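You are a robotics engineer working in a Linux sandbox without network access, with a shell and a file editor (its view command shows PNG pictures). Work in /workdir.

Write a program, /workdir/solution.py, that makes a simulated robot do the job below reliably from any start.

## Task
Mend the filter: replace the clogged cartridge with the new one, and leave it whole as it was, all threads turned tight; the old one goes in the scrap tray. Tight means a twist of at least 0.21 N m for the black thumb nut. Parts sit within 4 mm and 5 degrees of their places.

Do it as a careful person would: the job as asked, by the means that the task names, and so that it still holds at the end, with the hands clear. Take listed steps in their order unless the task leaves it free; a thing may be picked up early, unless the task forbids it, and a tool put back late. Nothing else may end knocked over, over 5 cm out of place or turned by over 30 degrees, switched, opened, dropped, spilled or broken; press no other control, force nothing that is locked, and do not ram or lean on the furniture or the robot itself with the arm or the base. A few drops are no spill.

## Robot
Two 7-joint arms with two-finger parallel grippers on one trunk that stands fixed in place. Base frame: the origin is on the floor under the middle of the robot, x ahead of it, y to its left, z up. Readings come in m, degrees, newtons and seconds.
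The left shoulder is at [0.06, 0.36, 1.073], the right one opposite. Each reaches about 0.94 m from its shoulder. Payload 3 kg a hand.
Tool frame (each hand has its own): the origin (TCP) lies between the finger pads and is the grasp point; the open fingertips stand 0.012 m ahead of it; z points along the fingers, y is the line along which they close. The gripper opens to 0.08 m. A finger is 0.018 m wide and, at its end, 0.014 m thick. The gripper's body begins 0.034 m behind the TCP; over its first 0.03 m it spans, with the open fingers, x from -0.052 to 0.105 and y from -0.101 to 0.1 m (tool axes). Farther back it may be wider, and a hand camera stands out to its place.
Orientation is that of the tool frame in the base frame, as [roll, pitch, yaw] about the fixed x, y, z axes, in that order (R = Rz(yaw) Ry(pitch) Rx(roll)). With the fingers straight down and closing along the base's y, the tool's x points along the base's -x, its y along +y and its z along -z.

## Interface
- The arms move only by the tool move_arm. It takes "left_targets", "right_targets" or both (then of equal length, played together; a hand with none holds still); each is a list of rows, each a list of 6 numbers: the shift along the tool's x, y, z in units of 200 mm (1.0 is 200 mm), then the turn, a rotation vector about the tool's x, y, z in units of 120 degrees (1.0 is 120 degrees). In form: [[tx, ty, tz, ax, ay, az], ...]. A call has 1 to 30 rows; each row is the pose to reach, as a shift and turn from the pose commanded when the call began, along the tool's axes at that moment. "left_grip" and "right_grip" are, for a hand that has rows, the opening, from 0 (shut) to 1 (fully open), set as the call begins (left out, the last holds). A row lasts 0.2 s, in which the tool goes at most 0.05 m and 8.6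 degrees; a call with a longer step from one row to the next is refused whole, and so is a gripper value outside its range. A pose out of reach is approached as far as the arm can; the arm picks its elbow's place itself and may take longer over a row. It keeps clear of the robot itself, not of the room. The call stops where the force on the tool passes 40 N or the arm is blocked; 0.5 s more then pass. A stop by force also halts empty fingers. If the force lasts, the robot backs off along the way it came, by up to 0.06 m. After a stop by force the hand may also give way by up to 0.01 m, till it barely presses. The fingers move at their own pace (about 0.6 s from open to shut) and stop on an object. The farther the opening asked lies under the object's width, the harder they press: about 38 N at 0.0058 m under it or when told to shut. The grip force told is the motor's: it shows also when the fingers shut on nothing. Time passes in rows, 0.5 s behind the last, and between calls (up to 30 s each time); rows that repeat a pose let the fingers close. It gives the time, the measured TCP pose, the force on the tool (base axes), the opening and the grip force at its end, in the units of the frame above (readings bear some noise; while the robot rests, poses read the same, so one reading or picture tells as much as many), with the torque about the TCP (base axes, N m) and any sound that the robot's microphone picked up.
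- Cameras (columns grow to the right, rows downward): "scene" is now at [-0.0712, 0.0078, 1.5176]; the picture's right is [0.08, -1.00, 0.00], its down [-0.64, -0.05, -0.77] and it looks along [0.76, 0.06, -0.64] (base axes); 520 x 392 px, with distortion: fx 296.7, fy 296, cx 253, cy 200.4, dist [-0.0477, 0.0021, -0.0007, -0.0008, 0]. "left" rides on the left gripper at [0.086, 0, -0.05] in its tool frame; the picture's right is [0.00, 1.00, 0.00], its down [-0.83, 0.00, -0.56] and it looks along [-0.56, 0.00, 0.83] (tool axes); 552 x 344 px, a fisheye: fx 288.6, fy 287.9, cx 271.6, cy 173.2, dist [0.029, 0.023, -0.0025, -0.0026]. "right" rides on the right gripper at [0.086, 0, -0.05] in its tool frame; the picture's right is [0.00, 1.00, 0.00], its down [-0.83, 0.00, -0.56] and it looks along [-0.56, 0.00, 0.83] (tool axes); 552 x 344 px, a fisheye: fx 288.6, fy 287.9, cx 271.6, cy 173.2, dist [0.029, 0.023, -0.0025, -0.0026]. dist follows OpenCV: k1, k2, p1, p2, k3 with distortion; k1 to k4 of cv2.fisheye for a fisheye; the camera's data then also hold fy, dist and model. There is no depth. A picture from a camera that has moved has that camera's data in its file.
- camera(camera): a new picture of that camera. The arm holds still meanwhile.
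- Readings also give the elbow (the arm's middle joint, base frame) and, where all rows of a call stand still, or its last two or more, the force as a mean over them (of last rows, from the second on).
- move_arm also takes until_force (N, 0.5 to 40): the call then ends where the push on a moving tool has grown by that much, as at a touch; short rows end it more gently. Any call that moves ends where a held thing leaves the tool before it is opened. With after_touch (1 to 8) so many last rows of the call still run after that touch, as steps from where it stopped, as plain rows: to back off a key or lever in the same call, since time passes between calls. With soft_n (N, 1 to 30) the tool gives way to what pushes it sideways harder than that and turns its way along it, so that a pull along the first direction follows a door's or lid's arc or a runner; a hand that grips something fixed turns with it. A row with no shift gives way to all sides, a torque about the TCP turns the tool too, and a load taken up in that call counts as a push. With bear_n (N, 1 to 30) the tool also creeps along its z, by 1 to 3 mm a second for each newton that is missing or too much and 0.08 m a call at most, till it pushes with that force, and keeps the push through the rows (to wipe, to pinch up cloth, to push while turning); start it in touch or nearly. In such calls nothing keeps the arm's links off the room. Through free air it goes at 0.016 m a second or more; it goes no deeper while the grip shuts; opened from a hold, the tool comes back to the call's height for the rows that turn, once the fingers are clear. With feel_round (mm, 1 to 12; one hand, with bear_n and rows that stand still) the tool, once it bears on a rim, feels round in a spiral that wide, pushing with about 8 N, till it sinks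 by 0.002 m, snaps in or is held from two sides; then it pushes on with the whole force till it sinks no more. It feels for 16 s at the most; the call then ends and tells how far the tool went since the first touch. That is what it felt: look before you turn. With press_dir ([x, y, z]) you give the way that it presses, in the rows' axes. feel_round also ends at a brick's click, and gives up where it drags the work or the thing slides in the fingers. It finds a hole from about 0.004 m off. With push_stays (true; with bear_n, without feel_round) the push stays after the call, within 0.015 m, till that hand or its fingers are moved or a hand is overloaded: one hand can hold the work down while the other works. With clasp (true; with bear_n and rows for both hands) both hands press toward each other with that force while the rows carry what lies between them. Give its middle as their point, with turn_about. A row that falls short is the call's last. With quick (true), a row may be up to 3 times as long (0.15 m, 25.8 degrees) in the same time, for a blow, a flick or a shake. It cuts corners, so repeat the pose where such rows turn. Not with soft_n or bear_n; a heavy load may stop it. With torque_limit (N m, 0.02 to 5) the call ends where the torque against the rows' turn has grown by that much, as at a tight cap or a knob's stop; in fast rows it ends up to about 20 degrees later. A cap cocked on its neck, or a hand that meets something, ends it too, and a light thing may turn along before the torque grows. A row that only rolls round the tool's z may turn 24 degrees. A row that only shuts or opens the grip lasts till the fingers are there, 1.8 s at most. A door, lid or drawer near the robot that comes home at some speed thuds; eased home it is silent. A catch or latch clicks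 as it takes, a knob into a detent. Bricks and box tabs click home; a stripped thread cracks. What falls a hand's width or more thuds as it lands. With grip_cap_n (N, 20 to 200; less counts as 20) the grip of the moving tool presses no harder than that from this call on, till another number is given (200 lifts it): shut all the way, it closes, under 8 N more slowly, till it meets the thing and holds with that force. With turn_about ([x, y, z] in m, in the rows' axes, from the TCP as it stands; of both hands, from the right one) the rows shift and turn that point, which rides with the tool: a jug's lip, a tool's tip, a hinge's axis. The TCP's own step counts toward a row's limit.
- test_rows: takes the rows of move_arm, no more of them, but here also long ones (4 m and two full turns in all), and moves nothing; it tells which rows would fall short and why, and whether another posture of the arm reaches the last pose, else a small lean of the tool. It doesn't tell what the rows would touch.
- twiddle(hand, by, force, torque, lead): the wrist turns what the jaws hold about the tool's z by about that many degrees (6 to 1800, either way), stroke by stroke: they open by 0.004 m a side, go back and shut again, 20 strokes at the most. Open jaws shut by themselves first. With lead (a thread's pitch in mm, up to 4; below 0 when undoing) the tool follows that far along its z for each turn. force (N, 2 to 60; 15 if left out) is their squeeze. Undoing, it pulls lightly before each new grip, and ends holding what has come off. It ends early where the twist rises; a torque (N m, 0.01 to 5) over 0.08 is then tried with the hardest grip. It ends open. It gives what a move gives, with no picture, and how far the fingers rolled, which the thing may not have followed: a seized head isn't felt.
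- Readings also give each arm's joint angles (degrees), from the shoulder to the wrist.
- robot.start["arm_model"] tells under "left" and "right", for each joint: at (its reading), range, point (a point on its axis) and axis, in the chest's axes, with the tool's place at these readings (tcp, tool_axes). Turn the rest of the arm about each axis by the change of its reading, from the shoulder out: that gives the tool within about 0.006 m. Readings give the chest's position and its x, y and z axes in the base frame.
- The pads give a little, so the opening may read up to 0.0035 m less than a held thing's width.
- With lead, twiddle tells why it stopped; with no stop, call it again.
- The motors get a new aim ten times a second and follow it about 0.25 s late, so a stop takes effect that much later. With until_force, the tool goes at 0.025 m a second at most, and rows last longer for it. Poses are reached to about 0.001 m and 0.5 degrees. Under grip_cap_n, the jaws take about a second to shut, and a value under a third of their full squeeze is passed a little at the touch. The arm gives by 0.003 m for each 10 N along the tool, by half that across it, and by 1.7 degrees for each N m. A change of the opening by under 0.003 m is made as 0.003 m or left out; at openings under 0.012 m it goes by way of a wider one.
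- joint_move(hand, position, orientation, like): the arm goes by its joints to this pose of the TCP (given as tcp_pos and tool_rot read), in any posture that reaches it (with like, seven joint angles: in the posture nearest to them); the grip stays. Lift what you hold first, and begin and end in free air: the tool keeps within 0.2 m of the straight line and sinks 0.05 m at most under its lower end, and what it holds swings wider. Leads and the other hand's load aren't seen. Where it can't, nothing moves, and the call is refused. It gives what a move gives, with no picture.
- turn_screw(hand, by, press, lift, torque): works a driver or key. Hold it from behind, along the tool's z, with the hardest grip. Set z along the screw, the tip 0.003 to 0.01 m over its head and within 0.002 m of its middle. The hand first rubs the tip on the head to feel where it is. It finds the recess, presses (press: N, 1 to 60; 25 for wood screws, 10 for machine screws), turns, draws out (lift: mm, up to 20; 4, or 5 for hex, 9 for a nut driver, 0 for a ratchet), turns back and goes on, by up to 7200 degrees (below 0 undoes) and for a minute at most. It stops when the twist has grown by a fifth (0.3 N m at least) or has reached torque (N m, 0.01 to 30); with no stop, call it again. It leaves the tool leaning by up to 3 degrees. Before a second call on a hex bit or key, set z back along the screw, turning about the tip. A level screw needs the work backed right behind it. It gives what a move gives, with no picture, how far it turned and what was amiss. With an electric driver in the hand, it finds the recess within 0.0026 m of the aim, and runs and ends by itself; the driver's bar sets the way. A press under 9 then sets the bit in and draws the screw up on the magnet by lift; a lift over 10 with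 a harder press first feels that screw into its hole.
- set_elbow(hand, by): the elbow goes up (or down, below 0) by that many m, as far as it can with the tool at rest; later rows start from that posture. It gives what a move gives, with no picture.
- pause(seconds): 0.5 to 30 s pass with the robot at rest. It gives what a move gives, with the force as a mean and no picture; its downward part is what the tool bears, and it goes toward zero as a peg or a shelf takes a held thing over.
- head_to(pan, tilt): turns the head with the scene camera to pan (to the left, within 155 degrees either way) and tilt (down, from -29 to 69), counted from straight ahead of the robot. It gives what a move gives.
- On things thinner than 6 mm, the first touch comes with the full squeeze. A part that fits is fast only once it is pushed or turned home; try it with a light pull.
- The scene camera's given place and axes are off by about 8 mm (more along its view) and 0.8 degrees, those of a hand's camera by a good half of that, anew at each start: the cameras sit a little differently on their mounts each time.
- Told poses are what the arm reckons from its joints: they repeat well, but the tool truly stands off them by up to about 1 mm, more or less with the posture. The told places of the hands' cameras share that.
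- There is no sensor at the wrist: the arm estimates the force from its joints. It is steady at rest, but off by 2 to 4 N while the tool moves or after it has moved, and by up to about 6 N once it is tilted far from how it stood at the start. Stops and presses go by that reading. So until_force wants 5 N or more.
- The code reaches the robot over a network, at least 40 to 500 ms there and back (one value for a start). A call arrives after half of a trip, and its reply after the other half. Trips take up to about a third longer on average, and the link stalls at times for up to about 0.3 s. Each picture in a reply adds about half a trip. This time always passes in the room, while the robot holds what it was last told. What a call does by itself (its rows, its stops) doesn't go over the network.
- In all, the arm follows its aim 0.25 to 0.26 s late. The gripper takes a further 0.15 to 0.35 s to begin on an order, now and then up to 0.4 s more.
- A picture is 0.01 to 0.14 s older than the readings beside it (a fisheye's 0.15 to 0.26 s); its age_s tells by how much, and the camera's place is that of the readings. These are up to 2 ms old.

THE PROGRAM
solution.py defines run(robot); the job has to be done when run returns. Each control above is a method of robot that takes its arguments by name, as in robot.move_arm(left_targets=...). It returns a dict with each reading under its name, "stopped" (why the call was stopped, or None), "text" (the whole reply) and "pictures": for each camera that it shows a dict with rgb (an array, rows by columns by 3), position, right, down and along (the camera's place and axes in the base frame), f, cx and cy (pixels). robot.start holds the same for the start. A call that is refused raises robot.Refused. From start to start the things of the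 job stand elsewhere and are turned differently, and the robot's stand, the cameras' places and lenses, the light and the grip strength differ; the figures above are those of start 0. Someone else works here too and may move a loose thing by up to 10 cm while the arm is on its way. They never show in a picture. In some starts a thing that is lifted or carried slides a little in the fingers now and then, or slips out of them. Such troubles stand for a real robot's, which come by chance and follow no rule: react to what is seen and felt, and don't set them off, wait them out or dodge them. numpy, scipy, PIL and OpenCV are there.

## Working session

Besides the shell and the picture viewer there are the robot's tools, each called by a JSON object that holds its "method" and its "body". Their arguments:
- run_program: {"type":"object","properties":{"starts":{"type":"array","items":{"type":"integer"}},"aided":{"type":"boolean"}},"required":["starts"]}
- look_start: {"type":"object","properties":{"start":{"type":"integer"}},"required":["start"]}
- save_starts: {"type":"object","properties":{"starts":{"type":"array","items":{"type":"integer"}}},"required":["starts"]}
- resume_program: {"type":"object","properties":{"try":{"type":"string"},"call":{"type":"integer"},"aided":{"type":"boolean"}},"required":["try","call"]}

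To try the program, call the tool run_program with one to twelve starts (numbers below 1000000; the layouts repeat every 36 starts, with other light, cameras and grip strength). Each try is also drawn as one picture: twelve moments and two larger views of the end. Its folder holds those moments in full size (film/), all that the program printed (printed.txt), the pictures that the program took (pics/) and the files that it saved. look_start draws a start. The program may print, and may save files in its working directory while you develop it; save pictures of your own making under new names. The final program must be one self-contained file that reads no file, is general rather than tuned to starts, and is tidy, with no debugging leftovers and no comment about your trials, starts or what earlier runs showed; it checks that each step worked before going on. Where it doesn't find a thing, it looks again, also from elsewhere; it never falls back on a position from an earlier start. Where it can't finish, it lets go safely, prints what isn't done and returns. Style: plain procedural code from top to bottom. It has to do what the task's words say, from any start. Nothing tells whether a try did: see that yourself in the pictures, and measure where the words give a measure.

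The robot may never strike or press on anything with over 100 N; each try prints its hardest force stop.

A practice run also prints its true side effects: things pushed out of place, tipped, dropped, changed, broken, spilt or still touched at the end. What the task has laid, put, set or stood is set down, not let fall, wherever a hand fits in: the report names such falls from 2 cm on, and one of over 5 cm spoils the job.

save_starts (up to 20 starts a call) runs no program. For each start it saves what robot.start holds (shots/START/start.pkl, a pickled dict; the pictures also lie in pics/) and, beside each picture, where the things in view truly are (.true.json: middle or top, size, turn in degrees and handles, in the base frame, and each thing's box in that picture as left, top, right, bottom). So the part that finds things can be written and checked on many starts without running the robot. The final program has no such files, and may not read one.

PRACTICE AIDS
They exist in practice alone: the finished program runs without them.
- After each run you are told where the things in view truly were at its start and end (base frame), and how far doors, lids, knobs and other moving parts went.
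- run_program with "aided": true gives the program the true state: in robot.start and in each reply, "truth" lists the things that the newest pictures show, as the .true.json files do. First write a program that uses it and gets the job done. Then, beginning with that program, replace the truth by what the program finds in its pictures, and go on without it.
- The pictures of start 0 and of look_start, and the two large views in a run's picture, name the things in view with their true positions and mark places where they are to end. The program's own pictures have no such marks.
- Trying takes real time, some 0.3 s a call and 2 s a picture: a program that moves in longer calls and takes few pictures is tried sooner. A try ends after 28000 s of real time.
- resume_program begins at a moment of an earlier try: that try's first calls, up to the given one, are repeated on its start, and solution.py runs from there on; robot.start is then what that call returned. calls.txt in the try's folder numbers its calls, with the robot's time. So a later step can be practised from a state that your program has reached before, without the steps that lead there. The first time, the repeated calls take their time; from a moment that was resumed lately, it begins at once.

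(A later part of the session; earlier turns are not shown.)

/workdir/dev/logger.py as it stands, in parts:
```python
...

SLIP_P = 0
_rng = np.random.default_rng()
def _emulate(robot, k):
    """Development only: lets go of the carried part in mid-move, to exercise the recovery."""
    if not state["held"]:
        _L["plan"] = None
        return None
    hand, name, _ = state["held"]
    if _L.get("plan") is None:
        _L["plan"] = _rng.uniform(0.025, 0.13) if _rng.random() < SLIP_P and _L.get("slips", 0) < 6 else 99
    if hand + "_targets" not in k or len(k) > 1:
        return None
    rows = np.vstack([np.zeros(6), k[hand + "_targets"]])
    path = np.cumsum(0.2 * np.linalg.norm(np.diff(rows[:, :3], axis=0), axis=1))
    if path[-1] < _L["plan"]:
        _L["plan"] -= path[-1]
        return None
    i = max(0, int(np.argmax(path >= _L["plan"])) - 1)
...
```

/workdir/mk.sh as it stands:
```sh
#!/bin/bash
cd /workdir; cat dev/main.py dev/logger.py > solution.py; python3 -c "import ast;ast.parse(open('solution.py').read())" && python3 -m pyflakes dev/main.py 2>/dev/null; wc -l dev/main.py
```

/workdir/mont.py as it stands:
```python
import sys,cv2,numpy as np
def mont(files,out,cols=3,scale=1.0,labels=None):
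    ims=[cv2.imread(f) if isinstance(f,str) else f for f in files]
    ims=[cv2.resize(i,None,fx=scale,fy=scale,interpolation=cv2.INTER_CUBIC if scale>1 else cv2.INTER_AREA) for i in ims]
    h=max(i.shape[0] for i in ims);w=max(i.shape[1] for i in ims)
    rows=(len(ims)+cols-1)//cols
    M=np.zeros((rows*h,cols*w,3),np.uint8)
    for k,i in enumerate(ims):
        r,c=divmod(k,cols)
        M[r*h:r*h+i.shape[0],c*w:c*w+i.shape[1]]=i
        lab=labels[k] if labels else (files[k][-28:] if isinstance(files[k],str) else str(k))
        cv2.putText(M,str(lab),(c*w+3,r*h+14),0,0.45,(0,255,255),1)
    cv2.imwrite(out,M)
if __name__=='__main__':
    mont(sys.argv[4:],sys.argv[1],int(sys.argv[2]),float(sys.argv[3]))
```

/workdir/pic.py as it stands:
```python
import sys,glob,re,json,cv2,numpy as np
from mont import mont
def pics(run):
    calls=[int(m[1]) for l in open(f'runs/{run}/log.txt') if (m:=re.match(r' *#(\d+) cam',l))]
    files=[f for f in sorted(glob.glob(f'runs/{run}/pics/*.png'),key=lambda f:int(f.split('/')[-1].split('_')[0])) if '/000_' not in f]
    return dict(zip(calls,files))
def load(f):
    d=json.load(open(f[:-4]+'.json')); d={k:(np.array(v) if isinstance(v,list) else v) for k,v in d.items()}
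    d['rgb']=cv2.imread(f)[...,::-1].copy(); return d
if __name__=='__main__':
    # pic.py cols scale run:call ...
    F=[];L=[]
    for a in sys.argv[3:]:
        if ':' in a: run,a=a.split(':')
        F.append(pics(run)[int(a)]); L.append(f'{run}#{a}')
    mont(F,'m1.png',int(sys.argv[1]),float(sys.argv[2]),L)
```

{"method": "run_program", "body": {"starts": [111,126,128,130,132,133,135,136,138,140,141,143], "aided": false}}

```text
start 111: the program ran to its end; ended at 944 s after 271 calls; force stops 0; side effects: none; picture: runs/019_start111/film.png
truly, at the start (base frame, m): new cartridge middle [0.74, -0.146, 0.876], turned -131.0 degrees; black carbon block middle [0.716, 0.0, 0.946], turned -90.0 degrees; blue sealing disc middle [0.716, 0.0, 0.972], turned -90.0 degrees; clear filter housing middle [0.716, 0.0, 0.929], turned -90.0 degrees; black thumb nut middle [0.716, 0.0, 0.993], turned -90.0 degrees; clogged cartridge middle [0.716, 0.0, 0.9], turned -90.0 degrees; filter scrap top [0.751, 0.215, 0.854], turned -90.0 degrees; water bottle with pump middle [0.798, -0.47, 1.09], turned -90.0 degrees; scrap tray middle [0.751, 0.215, 0.863], turned -90.0 degrees; water filter base middle [0.716, 0.0, 0.925], turned -90.0 degrees
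truly, at the end (base frame, m): new cartridge middle [0.716, 0.0, 0.9], turned -132.0 degrees; black carbon block middle [0.716, 0.0, 0.946], turned -90.0 degrees; blue sealing disc middle [0.716, 0.001, 0.972], turned -89.0 degrees; clear filter housing middle [0.716, 0.0, 0.929], turned -91.0 degrees; black thumb nut middle [0.716, 0.0, 0.993], turned 163.0 degrees; clogged cartridge middle [0.748, 0.215, 0.88], turned -67.0 degrees; filter scrap top [0.751, 0.215, 0.854], turned -90.0 degrees; water bottle with pump middle [0.798, -0.47, 1.09], turned -90.0 degrees; scrap tray middle [0.751, 0.215, 0.863], turned -90.0 degrees; water bottle pump middle [0.836, -0.47, 1.365], slid to -0.0 (shut 0.0, open 0.022)
truly, parts that move: top beach drawer slides from 0 (shut) to 290 (open) mm: 0 at the start, 0 to 0 on the way, 0 at the end; second beach drawer slides from 0 (shut) to 290 (open) mm: 0 at the start, 0 to 0 on the way, 0 at the end; top table linen drawer slides from 0 (shut) to 290 (open) mm: 0 at the start, 0 to 0 on the way, 0 at the end; water bottle pump slides from 0 (shut) to 22 (open) mm: -0 at the start, -0 to -0 on the way, -0 at the end
The filter is mended.

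start 126: the program ran to its end; ended at 1030 s after 301 calls; force stops 0; side effects: none; picture: runs/019_start126/film.png
truly, at the start (base frame, m): new cartridge middle [0.87, -0.316, 0.876], turned 158.0 degrees; black carbon block middle [0.716, -0.05, 0.946], turned -90.0 degrees; blue sealing disc middle [0.716, -0.05, 0.972], turned -90.0 degrees; clear filter housing middle [0.716, -0.05, 0.929], turned -90.0 degrees; black thumb nut middle [0.716, -0.05, 0.993], turned -90.0 degrees; clogged cartridge middle [0.716, -0.05, 0.9], turned -90.0 degrees; filter scrap top [0.751, 0.165, 0.854], turned -90.0 degrees; scrap tray middle [0.751, 0.165, 0.863], turned -90.0 degrees
truly, at the end (base frame, m): new cartridge middle [0.716, -0.05, 0.9], turned -43.0 degrees; black carbon block middle [0.716, -0.051, 0.946], turned -89.0 degrees; blue sealing disc middle [0.716, -0.05, 0.972], turned -90.0 degrees; clear filter housing middle [0.716, -0.049, 0.929], turned -84.0 degrees; black thumb nut middle [0.716, -0.05, 0.993], turned -148.0 degrees; clogged cartridge middle [0.749, 0.165, 0.88], turned -68.0 degrees; filter scrap top [0.751, 0.165, 0.854], turned -90.0 degrees; water bottle with pump middle [0.798, -0.52, 1.09], turned -90.0 degrees; scrap tray middle [0.751, 0.165, 0.863], turned -90.0 degrees; water bottle pump middle [0.836, -0.52, 1.365], slid to -0.0 (shut 0.0, open 0.022)
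truly, parts that move: top beach drawer slides from 0 (shut) to 290 (open) mm: 0 at the start, 0 to 0 on the way, 0 at the end; top table linen drawer slides from 0 (shut) to 290 (open) mm: 0 at the start, 0 to 0 on the way, 0 at the end; second beach drawer slides from 0 (shut) to 290 (open) mm: 0 at the start, 0 to 0 on the way, 0 at the end; second table linen drawer slides from 0 (shut) to 290 (open) mm: 0 at the start, 0 to 0 on the way, 0 at the end; water bottle pump slides from 0 (shut) to 22 (open) mm: -0 at the start, -0 to -0 on the way, -0 at the end
The filter is mended.

start 128: the program ran to its end; ended at 881 s after 271 calls; force stops 0; side effects: none; picture: runs/019_start128/film.png
truly, at the start (base frame, m): new cartridge middle [0.696, -0.103, 0.876], turned 3.0 degrees; black carbon block middle [0.766, 0.05, 0.946], turned -90.0 degrees; blue sealing disc middle [0.766, 0.05, 0.972], turned -90.0 degrees; clear filter housing middle [0.766, 0.05, 0.929], turned -90.0 degrees; black thumb nut middle [0.766, 0.05, 0.993], turned -90.0 degrees; clogged cartridge middle [0.766, 0.05, 0.9], turned -90.0 degrees; filter scrap top [0.801, 0.265, 0.854], turned -90.0 degrees
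truly, at the end (base frame, m): new cartridge middle [0.767, 0.051, 0.9], turned -1.0 degrees; black carbon block middle [0.767, 0.05, 0.946], turned -89.0 degrees; blue sealing disc middle [0.767, 0.05, 0.972], turned -90.0 degrees; clear filter housing middle [0.767, 0.05, 0.929], turned -90.0 degrees; black thumb nut middle [0.766, 0.05, 0.993], turned 51.0 degrees; clogged cartridge middle [0.799, 0.264, 0.88], turned -61.0 degrees; filter scrap top [0.801, 0.265, 0.854], turned -90.0 degrees; water bottle with pump middle [0.848, -0.42, 1.09], turned -90.0 degrees; scrap tray middle [0.801, 0.265, 0.863], turned -90.0 degrees; water bottle pump middle [0.886, -0.42, 1.365], slid to -0.0 (shut 0.0, open 0.022)
truly, parts that move: top beach drawer slides from 0 (shut) to 290 (open) mm: 0 at the start, 0 to 0 on the way, 0 at the end; second beach drawer slides from 0 (shut) to 290 (open) mm: 0 at the start, 0 to 0 on the way, 0 at the end; top table linen drawer slides from 0 (shut) to 290 (open) mm: 0 at the start, 0 to 0 on the way, 0 at the end; water bottle pump slides from 0 (shut) to 22 (open) mm: -0 at the start, -0 to -0 on the way, -0 at the end
The filter is mended.

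start 130: the program ran to its end; ended at 863 s after 278 calls; force stops 0; side effects: none; picture: runs/019_start130/film.png
truly, at the start (base frame, m): new cartridge middle [0.673, -0.048, 0.876], turned -102.0 degrees; black carbon block middle [0.766, 0.1, 0.946], turned -90.0 degrees; blue sealing disc middle [0.766, 0.1, 0.972], turned -90.0 degrees; clear filter housing middle [0.766, 0.1, 0.929], turned -90.0 degrees; black thumb nut middle [0.766, 0.1, 0.993], turned -90.0 degrees; clogged cartridge middle [0.766, 0.1, 0.9], turned -90.0 degrees; filter scrap top [0.801, 0.315, 0.854], turned -90.0 degrees; water bottle with pump middle [0.848, -0.37, 1.09], turned -90.0 degrees; water bottle pump middle [0.886, -0.37, 1.365], slid to -0.0 (shut 0.0, open 0.022); water filter base middle [0.766, 0.1, 0.925], turned -90.0 degrees; scrap tray middle [0.801, 0.315, 0.863], turned -90.0 degrees
truly, at the end (base frame, m): new cartridge middle [0.766, 0.1, 0.9], turned -96.0 degrees; black carbon block middle [0.766, 0.099, 0.946], turned -90.0 degrees; clear filter housing middle [0.765, 0.1, 0.929], turned -90.0 degrees; black thumb nut middle [0.766, 0.1, 0.993], turned 48.0 degrees; clogged cartridge middle [0.799, 0.315, 0.88], turned -79.0 degrees; filter scrap top [0.801, 0.315, 0.854], turned -90.0 degrees; water bottle with pump middle [0.848, -0.37, 1.09], turned -90.0 degrees; scrap tray middle [0.801, 0.315, 0.863], turned -90.0 degrees
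truly, parts that move: water bottle pump slides from 0 (shut) to 22 (open) mm: -0 at the start, -0 to -0 on the way, -0 at the end; top beach drawer slides from 0 (shut) to 290 (open) mm: 0 at the start, 0 to 0 on the way, 0 at the end; second beach drawer slides from 0 (shut) to 290 (open) mm: 0 at the start, 0 to 0 on the way, 0 at the end; top table linen drawer slides from 0 (shut) to 290 (open) mm: 0 at the start, 0 to 0 on the way, 0 at the end
The filter is mended.

start 132: the program ran to its end; ended at 979 s after 275 calls; force stops 0; side effects: none; picture: runs/019_start132/film.png
truly, at the start (base frame, m): new cartridge middle [0.804, -0.06, 0.876], turned -54.0 degrees; black carbon block middle [0.766, 0.1, 0.946], turned -90.0 degrees; blue sealing disc middle [0.766, 0.1, 0.972], turned -90.0 degrees; clear filter housing middle [0.766, 0.1, 0.929], turned -90.0 degrees; black thumb nut middle [0.766, 0.1, 0.993], turned -90.0 degrees; clogged cartridge middle [0.766, 0.1, 0.9], turned -90.0 degrees; filter scrap top [0.801, 0.315, 0.854], turned -90.0 degrees; water bottle with pump middle [0.848, -0.37, 1.09], turned -90.0 degrees; water filter base middle [0.766, 0.1, 0.925], turned -90.0 degrees; scrap tray middle [0.801, 0.315, 0.863], turned -90.0 degrees
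truly, at the end (base frame, m): new cartridge middle [0.767, 0.1, 0.9], turned -43.0 degrees; black carbon block middle [0.766, 0.099, 0.946], turned -90.0 degrees; blue sealing disc middle [0.766, 0.1, 0.972], turned -90.0 degrees; clear filter housing middle [0.766, 0.101, 0.929], turned -90.0 degrees; black thumb nut middle [0.766, 0.1, 0.993], turned -8.0 degrees; clogged cartridge middle [0.8, 0.316, 0.88], turned -73.0 degrees; filter scrap top [0.801, 0.315, 0.854], turned -90.0 degrees; water bottle with pump middle [0.848, -0.37, 1.09], turned -90.0 degrees; scrap tray middle [0.801, 0.315, 0.863], turned -90.0 degrees
truly, parts that move: top beach drawer slides from 0 (shut) to 290 (open) mm: 0 at the start, 0 to 0 on the way, 0 at the end; second beach drawer slides from 0 (shut) to 290 (open) mm: 0 at the start, 0 to 0 on the way, 0 at the end; top table linen drawer slides from 0 (shut) to 290 (open) mm: 0 at the start, 0 to 0 on the way, 0 at the end
The filter is mended.

start 133: the program ran to its end; ended at 918 s after 271 calls; force stops 0; side effects: none; picture: runs/019_start133/film.png
truly, at the start (base frame, m): new cartridge middle [0.767, -0.049, 0.876], turned 160.0 degrees; black carbon block middle [0.716, 0.1, 0.946], turned -90.0 degrees; blue sealing disc middle [0.716, 0.1, 0.972], turned -90.0 degrees; clear filter housing middle [0.716, 0.1, 0.929], turned -90.0 degrees; black thumb nut middle [0.716, 0.1, 0.993], turned -90.0 degrees; clogged cartridge middle [0.716, 0.1, 0.9], turned -90.0 degrees; filter scrap top [0.751, 0.315, 0.854], turned -90.0 degrees; water filter base middle [0.716, 0.1, 0.925], turned -90.0 degrees; water bottle with pump middle [0.798, -0.37, 1.09], turned -90.0 degrees; water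 filter leaflet middle [0.922, 0.057, 0.983], turned -91.0 degrees; scrap tray middle [0.751, 0.315, 0.863], turned -90.0 degrees
truly, at the end (base frame, m): new cartridge middle [0.717, 0.1, 0.9], turned 172.0 degrees; black carbon block middle [0.717, 0.1, 0.946], turned -90.0 degrees; clear filter housing middle [0.716, 0.101, 0.929], turned -90.0 degrees; black thumb nut middle [0.716, 0.1, 0.993], turned -21.0 degrees; clogged cartridge middle [0.747, 0.329, 0.88], turned -71.0 degrees; filter scrap top [0.751, 0.315, 0.854], turned -90.0 degrees; water bottle with pump middle [0.798, -0.37, 1.09], turned -90.0 degrees; scrap tray middle [0.751, 0.315, 0.863], turned -90.0 degrees; water bottle pump middle [0.836, -0.37, 1.365], slid to -0.0 (shut 0.0, open 0.022)
truly, parts that move: top beach drawer slides from 0 (shut) to 290 (open) mm: 0 at the start, 0 to 0 on the way, 0 at the end; second beach drawer slides from 0 (shut) to 290 (open) mm: 0 at the start, 0 to 0 on the way, 0 at the end; top table linen drawer slides from 0 (shut) to 290 (open) mm: 0 at the start, 0 to 0 on the way, 0 at the end; second table linen drawer slides from 0 (shut) to 290 (open) mm: 0 at the start, 0 to 0 on the way, 0 at the end; water bottle pump slides from 0 (shut) to 22 (open) mm: -0 at the start, -0 to -0 on the way, -0 at the end
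The filter is mended.

start 135: the program ran to its end; ended at 890 s after 289 calls; force stops 0; side effects: none; picture: runs/019_start135/film.png
truly, at the start (base frame, m): new cartridge middle [0.645, -0.073, 0.876], turned -163.0 degrees; black carbon block middle [0.716, 0.05, 0.946], turned -90.0 degrees; blue sealing disc middle [0.716, 0.05, 0.972], turned -90.0 degrees; clear filter housing middle [0.716, 0.05, 0.929], turned -90.0 degrees; black thumb nut middle [0.716, 0.05, 0.993], turned -90.0 degrees; clogged cartridge middle [0.716, 0.05, 0.9], turned -90.0 degrees; filter scrap top [0.751, 0.265, 0.854], turned -90.0 degrees; scrap tray middle [0.751, 0.265, 0.863], turned -90.0 degrees; water filter base middle [0.716, 0.05, 0.925], turned -90.0 degrees
truly, at the end (base frame, m): new cartridge middle [0.716, 0.049, 0.9], turned -163.0 degrees; black carbon block middle [0.716, 0.05, 0.946], turned -90.0 degrees; blue sealing disc middle [0.716, 0.05, 0.972], turned -90.0 degrees; clear filter housing middle [0.717, 0.05, 0.929], turned -90.0 degrees; black thumb nut middle [0.716, 0.05, 0.993], turned -48.0 degrees; clogged cartridge middle [0.748, 0.266, 0.88], turned -80.0 degrees; filter scrap top [0.751, 0.265, 0.854], turned -90.0 degrees; water bottle with pump middle [0.798, -0.42, 1.09], turned -90.0 degrees; water bottle pump middle [0.836, -0.42, 1.365], slid to -0.0 (shut 0.0, open 0.022); scrap tray middle [0.751, 0.265, 0.863], turned -90.0 degrees
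truly, parts that move: top beach drawer slides from 0 (shut) to 290 (open) mm: 0 at the start, 0 to 0 on the way, 0 at the end; second beach drawer slides from 0 (shut) to 290 (open) mm: 0 at the start, 0 to 0 on the way, 0 at the end; top table linen drawer slides from 0 (shut) to 290 (open) mm: 0 at the start, 0 to 0 on the way, 0 at the end; water bottle pump slides from 0 (shut) to 22 (open) mm: -0 at the start, -0 to -0 on the way, -0 at the end
The filter is mended.

start 136: the program ran to its end; ended at 867 s after 269 calls; force stops 0; side effects: none; picture: runs/019_start136/film.png
truly, at the start (base frame, m): new cartridge middle [0.782, -0.143, 0.876], turned -158.0 degrees; black carbon block middle [0.716, 0.05, 0.946], turned -90.0 degrees; blue sealing disc middle [0.716, 0.05, 0.972], turned -90.0 degrees; clear filter housing middle [0.716, 0.05, 0.929], turned -90.0 degrees; black thumb nut middle [0.716, 0.05, 0.993], turned -90.0 degrees; clogged cartridge middle [0.716, 0.05, 0.9], turned -90.0 degrees; filter scrap top [0.751, 0.265, 0.854], turned -90.0 degrees; scrap tray middle [0.751, 0.265, 0.863], turned -90.0 degrees; water bottle with pump middle [0.798, -0.42, 1.09], turned -90.0 degrees; water filter base middle [0.716, 0.05, 0.925], turned -90.0 degrees
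truly, at the end (base frame, m): new cartridge middle [0.717, 0.05, 0.9], turned -137.0 degrees; black carbon block middle [0.716, 0.05, 0.946], turned -89.0 degrees; clear filter housing middle [0.716, 0.051, 0.929], turned -90.0 degrees; black thumb nut middle [0.716, 0.05, 0.993], turned -17.0 degrees; clogged cartridge middle [0.748, 0.266, 0.88], turned -73.0 degrees; filter scrap top [0.751, 0.265, 0.854], turned -90.0 degrees; water bottle with pump middle [0.798, -0.42, 1.09], turned -90.0 degrees; water bottle pump middle [0.836, -0.42, 1.365], slid to -0.0 (shut 0.0, open 0.022); scrap tray middle [0.751, 0.265, 0.863], turned -90.0 degrees
truly, parts that move: top beach drawer slides from 0 (shut) to 290 (open) mm: 0 at the start, 0 to 0 on the way, 0 at the end; second beach drawer slides from 0 (shut) to 290 (open) mm: 0 at the start, 0 to 0 on the way, 0 at the end; top table linen drawer slides from 0 (shut) to 290 (open) mm: 0 at the start, 0 to 0 on the way, 0 at the end; second table linen drawer slides from 0 (shut) to 290 (open) mm: 0 at the start, 0 to 0 on the way, 0 at the end; water bottle pump slides from 0 (shut) to 22 (open) mm: -0 at the start, -0 to -0 on the way, -0 at the end
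The filter is mended.

start 138: the program ran to its end; ended at 969 s after 279 calls; force stops 0; side effects: none; picture: runs/019_start138/film.png
truly, at the start (base frame, m): new cartridge middle [0.754, -0.178, 0.876], turned -159.0 degrees; black carbon block middle [0.716, -0.05, 0.946], turned -90.0 degrees; blue sealing disc middle [0.716, -0.05, 0.972], turned -90.0 degrees; clear filter housing middle [0.716, -0.05, 0.929], turned -90.0 degrees; black thumb nut middle [0.716, -0.05, 0.993], turned -90.0 degrees; clogged cartridge middle [0.716, -0.05, 0.9], turned -90.0 degrees; filter scrap top [0.751, 0.165, 0.854], turned -90.0 degrees; water bottle with pump middle [0.798, -0.52, 1.09], turned -90.0 degrees; water filter base middle [0.716, -0.05, 0.925], turned -90.0 degrees; scrap tray middle [0.751, 0.165, 0.863], turned -90.0 degrees; water bottle pump middle [0.836, -0.52, 1.365], slid to -0.0 (shut 0.0, open 0.022); water filter leaflet middle [0.923, -0.093, 0.983], turned -88.0 degrees
truly, at the end (base frame, m): new cartridge middle [0.716, -0.049, 0.9], turned -167.0 degrees; black carbon block middle [0.717, -0.05, 0.946], turned -90.0 degrees; blue sealing disc middle [0.717, -0.05, 0.972], turned -90.0 degrees; clear filter housing middle [0.716, -0.05, 0.929], turned -90.0 degrees; black thumb nut middle [0.716, -0.05, 0.993], turned 178.0 degrees; clogged cartridge middle [0.748, 0.178, 0.88], turned -66.0 degrees; filter scrap top [0.751, 0.165, 0.854], turned -90.0 degrees; water bottle with pump middle [0.798, -0.52, 1.09], turned -90.0 degrees; scrap tray middle [0.751, 0.165, 0.863], turned -90.0 degrees; water bottle pump middle [0.836, -0.52, 1.365], slid to -0.0 (shut 0.0, open 0.022)
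truly, parts that move: water bottle pump slides from 0 (shut) to 22 (open) mm: -0 at the start, -0 to -0 on the way, -0 at the end; top beach drawer slides from 0 (shut) to 290 (open) mm: 0 at the start, 0 to 0 on the way, 0 at the end; top table linen drawer slides from 0 (shut) to 290 (open) mm: 0 at the start, 0 to 0 on the way, 0 at the end; second beach drawer slides from 0 (shut) to 290 (open) mm: 0 at the start, 0 to 0 on the way, 0 at the end
The filter is mended.

start 140: the program ran to its end; ended at 552 s after 174 calls; force stops 0; side effects: none; picture: runs/019_start140/film.png
truly, at the start (base frame, m): new cartridge middle [0.715, -0.147, 0.876], turned -2.0 degrees; black carbon block middle [0.716, 0.05, 0.946], turned -90.0 degrees; blue sealing disc middle [0.716, 0.05, 0.972], turned -90.0 degrees; clear filter housing middle [0.716, 0.05, 0.929], turned -90.0 degrees; black thumb nut middle [0.716, 0.05, 0.993], turned -90.0 degrees; clogged cartridge middle [0.716, 0.05, 0.9], turned -90.0 degrees; filter scrap top [0.751, 0.265, 0.854], turned -90.0 degrees; scrap tray middle [0.751, 0.265, 0.863], turned -90.0 degrees; water bottle with pump middle [0.798, -0.42, 1.09], turned -90.0 degrees; water bottle pump middle [0.836, -0.42, 1.365], slid to -0.0 (shut 0.0, open 0.022); water filter base middle [0.716, 0.05, 0.925], turned -90.0 degrees; water filter leaflet middle [0.925, 0.077, 0.983], turned -86.0 degrees
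truly, at the end (base frame, m): new cartridge middle [0.723, -0.073, 0.87], turned -28.0 degrees; black carbon block middle [0.612, 0.109, 0.87], turned -89.0 degrees; blue sealing disc middle [0.656, 0.169, 0.856], turned -95.0 degrees; clear filter housing middle [0.791, -0.159, 0.905], turned -106.0 degrees; black thumb nut middle [0.656, -0.056, 0.859], turned 75.0 degrees; clogged cartridge middle [0.749, 0.263, 0.88], turned -79.0 degrees; filter scrap top [0.751, 0.265, 0.854], turned -90.0 degrees; water bottle with pump middle [0.798, -0.42, 1.09], turned -90.0 degrees; scrap tray middle [0.751, 0.265, 0.863], turned -90.0 degrees; water bottle pump middle [0.836, -0.42, 1.365], slid to -0.0 (shut 0.0, open 0.022)
truly, parts that move: water bottle pump slides from 0 (shut) to 22 (open) mm: -0 at the start, -0 to -0 on the way, -0 at the end; top beach drawer slides from 0 (shut) to 290 (open) mm: 0 at the start, 0 to 0 on the way, 0 at the end; top table linen drawer slides from 0 (shut) to 290 (open) mm: 0 at the start, 0 to 0 on the way, 0 at the end; second beach drawer slides from 0 (shut) to 290 (open) mm: 0 at the start, 0 to 0 on the way, 0 at the end
The new cartridge slipped out of the fingers.
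The filter is not mended: the new cartridge is not to be seen standing on the table. On the rod: nothing.

start 141: the program ran to its end; ended at 889 s after 274 calls; force stops 0; side effects: none; picture: runs/019_start141/film.png
truly, at the start (base frame, m): new cartridge middle [0.66, -0.13, 0.876], turned -123.0 degrees; black carbon block middle [0.716, 0.05, 0.946], turned -90.0 degrees; blue sealing disc middle [0.716, 0.05, 0.972], turned -90.0 degrees; clear filter housing middle [0.716, 0.05, 0.929], turned -90.0 degrees; black thumb nut middle [0.716, 0.05, 0.993], turned -90.0 degrees; clogged cartridge middle [0.716, 0.05, 0.9], turned -90.0 degrees; filter scrap top [0.751, 0.265, 0.854], turned -90.0 degrees; water bottle with pump middle [0.798, -0.42, 1.09], turned -90.0 degrees; water filter base middle [0.716, 0.05, 0.925], turned -90.0 degrees; scrap tray middle [0.751, 0.265, 0.863], turned -90.0 degrees
truly, at the end (base frame, m): new cartridge middle [0.716, 0.051, 0.9], turned -117.0 degrees; black carbon block middle [0.716, 0.05, 0.946], turned -90.0 degrees; blue sealing disc middle [0.716, 0.05, 0.972], turned -82.0 degrees; clear filter housing middle [0.716, 0.05, 0.929], turned -91.0 degrees; black thumb nut middle [0.716, 0.05, 0.993], turned 26.0 degrees; clogged cartridge middle [0.749, 0.265, 0.88], turned -73.0 degrees; filter scrap top [0.751, 0.265, 0.854], turned -90.0 degrees; water bottle with pump middle [0.798, -0.42, 1.09], turned -90.0 degrees; water bottle pump middle [0.836, -0.42, 1.365], slid to -0.0 (shut 0.0, open 0.022); scrap tray middle [0.751, 0.265, 0.863], turned -90.0 degrees
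truly, parts that move: top beach drawer slides from 0 (shut) to 290 (open) mm: 0 at the start, 0 to 0 on the way, 0 at the end; second beach drawer slides from 0 (shut) to 290 (open) mm: 0 at the start, 0 to 0 on the way, 0 at the end; top table linen drawer slides from 0 (shut) to 290 (open) mm: 0 at the start, 0 to 0 on the way, 0 at the end; water bottle pump slides from 0 (shut) to 22 (open) mm: -0 at the start, -0 to -0 on the way, -0 at the end
The filter is mended.

start 143: the program ran to its end; ended at 876 s after 267 calls; force stops 0; side effects: none; picture: runs/019_start143/film.png
truly, at the start (base frame, m): new cartridge middle [0.728, -0.078, 0.876], turned -145.0 degrees; black carbon block middle [0.716, 0.1, 0.946], turned -90.0 degrees; blue sealing disc middle [0.716, 0.1, 0.972], turned -90.0 degrees; clear filter housing middle [0.716, 0.1, 0.929], turned -90.0 degrees; black thumb nut middle [0.716, 0.1, 0.993], turned -90.0 degrees; clogged cartridge middle [0.716, 0.1, 0.9], turned -90.0 degrees; filter scrap top [0.751, 0.315, 0.854], turned -90.0 degrees; water bottle with pump middle [0.798, -0.37, 1.09], turned -90.0 degrees; water filter base middle [0.716, 0.1, 0.925], turned -90.0 degrees; scrap tray middle [0.751, 0.315, 0.863], turned -90.0 degrees
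truly, at the end (base frame, m): new cartridge middle [0.717, 0.1, 0.9], turned -144.0 degrees; black carbon block middle [0.716, 0.1, 0.946], turned -99.0 degrees; clear filter housing middle [0.716, 0.101, 0.929], turned -92.0 degrees; black thumb nut middle [0.716, 0.1, 0.993], turned -100.0 degrees; clogged cartridge middle [0.75, 0.316, 0.88], turned -83.0 degrees; filter scrap top [0.751, 0.315, 0.854], turned -90.0 degrees; water bottle with pump middle [0.798, -0.37, 1.09], turned -90.0 degrees; scrap tray middle [0.751, 0.315, 0.863], turned -90.0 degrees; water bottle pump middle [0.836, -0.37, 1.365], slid to -0.0 (shut 0.0, open 0.022)
truly, parts that move: top beach drawer slides from 0 (shut) to 290 (open) mm: 0 at the start, 0 to 0 on the way, 0 at the end; top table linen drawer slides from 0 (shut) to 290 (open) mm: 0 at the start, 0 to 0 on the way, 0 at the end; second beach drawer slides from 0 (shut) to 290 (open) mm: 0 at the start, 0 to 0 on the way, 0 at the end; water bottle pump slides from 0 (shut) to 22 (open) mm: -0 at the start, -0 to -0 on the way, -0 at the end
The filter is mended.
```

```bash
cd /workdir; python3 anom.py 019 | cut -c1-150; python3 lg.py 019_start140 n 140 175 | cut -c1-170 | grep -v "= spot .* None" | head -32; grep -h "left the tool" runs/0*/log.txt | grep -v EMU | cut -c1-100; python3 pic.py 3 0.8 019_start140:$(grep -E "#1[5-7][0-9] cam" runs/019_start140/log.txt | sed -E 's/ *#([0-9]+).*/\1/' | head -3| tr '\n' ' ')
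```

```text
019_start111 7 7 7 11 2 1 1
019_start126 7 7 7 2 1 14 1
019_start128 7 7 7 2 1 1 1
019_start130 7 7 7 2 1 0 1
     #36[survey] search new cartridge 0.600
019_start132 7 7 7 1 1 1 1
     #36[survey] search tray 0.600
019_start133 7 7 7 11 1 1 0
019_start135 7 7 7 11 2 1 0
019_start136 7 7 7 11 1 1 1
019_start138 7 7 7 1 1 1 0
     #225[housing on] STOP stopped in row 3 (right hand): it sank and bears again, or is held fro
     #250[nut on] STOP stopped in row 3 (right hand): it sank and bears again, or is held fro
019_start140 
     #145[new on] STOP stopped in row 5 (right hand): the held thing left the tool; the comma
     #145[new on] aim_at_rod Slipped()
     #147[new on] search new cartridge
     #156[new on] search new cartridge
019_start141 7 7 7 2 1 1 0
019_start143 7 7 7 2 1 0 0
  #140 cam right   = spot new [0.7146 -0.1467 0.9020]
  #141 mv R rows=1 t=488 [0.7143 -0.1468 0.9366] h-9.4 l57.2 gap63.5  F [2,-1,-1]
  #142 mv R rows=2 uf=14 t=491 [0.7146 -0.1466 0.8912] h-8.9 l57.2 gap63.5  F [2,-1,2]
  #143 mv R rows=1 grip=0.000 t=493 [0.7146 -0.1467 0.8912] h-8.7 l56.8 gap40.7  F [2,0,2]
 < take True
 > lift
  #144 mv R rows=2 t=494 [0.7146 -0.1466 0.9062] h-8.7 l56.8 gap40.7  F [2,0,-1]
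 > thread_on
  > aim_at_rod [4.9719 57.0000 0.0000]
   #145 mv R rows=9 t=497 [0.6909 -0.0393 0.9877] h-0.9 l56.9 gap0.0  F [2,-1,0] STOP:r5 the held thing left the tooleasured one
  ! aim_at_rod Slipped()
 ! thread_on Slipped()
 > recover
  #146 mv R rows=1 grip=0.787 t=499 [0.6909 -0.0392 0.9878] h-1.0 l57.0 gap62.8  F [2,-1,0]
  #147 mv R rows=3 t=500 [0.6908 -0.0389 1.0327] h-1.0 l56.9 gap62.8  F [1,0,-2]
  > search new
   #148 mv R rows=5 t=502 [0.5590 -0.0399 1.0700] h6.1 l57.0 gap62.8  F [2,1,0]
   #150 cam right    = spot new [0.6930 0.3153 0.9020]
  < search True
 > take new 0.015
  #151 joint_move L position=(0.480,0.440,1.110) orientation=(180.000,0.000,180.000) like=(-8,-23,-2,136) t=508 [0.4793 0.4394 1.1100] h180.1 l0.1 gap63.5 Tz-0.04 F [-1,0
  #152 mv L rows=1 grip=0.787 t=509 [0.4793 0.4397 1.1101] h180.0 l0.1 gap63.5 Tz-0.04 F [-1,0,0]
  #153 mv R rows=14 t=512 [0.5189 -0.4399 1.1089] h-36.6 l57.0 gap62.8  F [2,2,1]
  #154 mv L rows=13 t=516 [0.6932 0.3144 0.9374] h112.8 l-0.2 gap63.5 Tz-0.10 F [1,2,-1]
  > search new
   #157 mv L rows=13 t=521 [0.4788 0.4389 1.1091] h180.2 l-0.2 gap63.5 Tz-0.26 F [2,1,-1]
   #158 joint_move L position=(0.520,0.440,1.110) orientation=(180.000,-57.000,36.000) like=(-9,-29,-1,154) t=524 [0.5199 0.4398 1.1099] h35.7 l57.1 gap63.5  F [1,-2,-1]
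   #159 mv L rows=5 t=526 [0.5582 0.3152 1.0703] h22.7 l56.9 gap63.5  F [1,0,1]
   #162 mv L rows=2 t=530 [0.5589 0.3578 1.1101] h26.1 l57.0 gap63.5  F [0,-2,-1]
   #165 mv L rows=6 t=535 [0.5580 0.1954 1.1096] h8.7 l57.0 gap63.5  F [1,2,-1]
   #168 mv L rows=6 t=539 [0.5580 0.3577 1.1102] h26.8 l57.1 gap63.5  F [0,-1,0]
   #171 mv L rows=12 t=545 [0.5595 0.0151 1.1097] h-7.4 l56.8 gap63.5  F [2,0,0]
  #108 mv L rows=11 t=388 [0.7164 -0.0500 1.0074] h-20.2 l56.9 gap7.2 F [0, -4, -2] J [59, 38, -28, 
   #234 mv R rows=12 t=590 [0.6922 -0.1233 1.0410] h-12.8 l57.2 gap3.2 F [-4, 0, 1] J [11, 13, 12, 1
  #77 mv R rows=18 t=330 [0.7134 -0.0498 1.0224] h-1.4 l57.0 gap13.8  F [0, 1, -2] J [9, 23, 18, 107
  #120 mv L rows=18 t=415 [0.7662 0.0494 0.9615] h-2.4 l56.9 gap31.5  F [2, 2, 0] J [11, 36, 14, 94,
   #145 mv R rows=9 t=497 [0.6909 -0.0393 0.9877] h-0.9 l56.9 gap0.0  F [2, -1, 0] J [11, 24, 19, 11
```

View /workdir/m1.png

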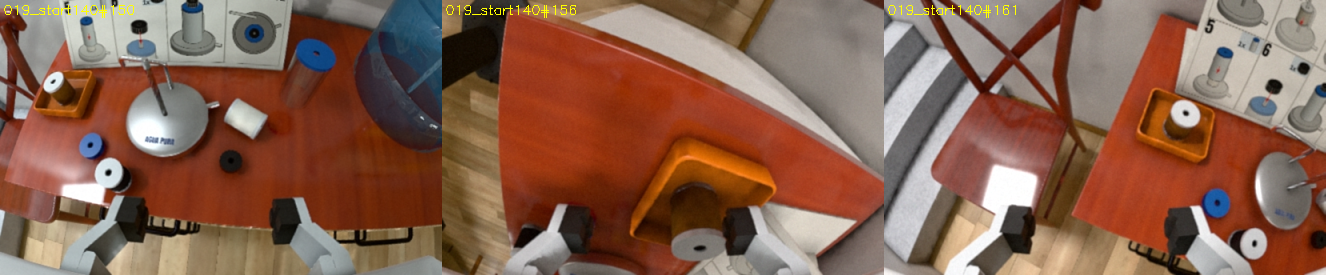

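```bash
cd /workdir; cp dev/main.py dev/main_v3.py; sed -i 's/_rng.uniform(0.025, 0.13)/_rng.uniform(0.03, 0.26)/' dev/logger.py; ./mk.sh; sed -i 's/^SLIP_P = 0$/SLIP_P = 0.45/' solution.py; grep -n "^SLIP_P" solution.py
```

```text
1011 dev/main.py
1044:SLIP_P = 0.45
```

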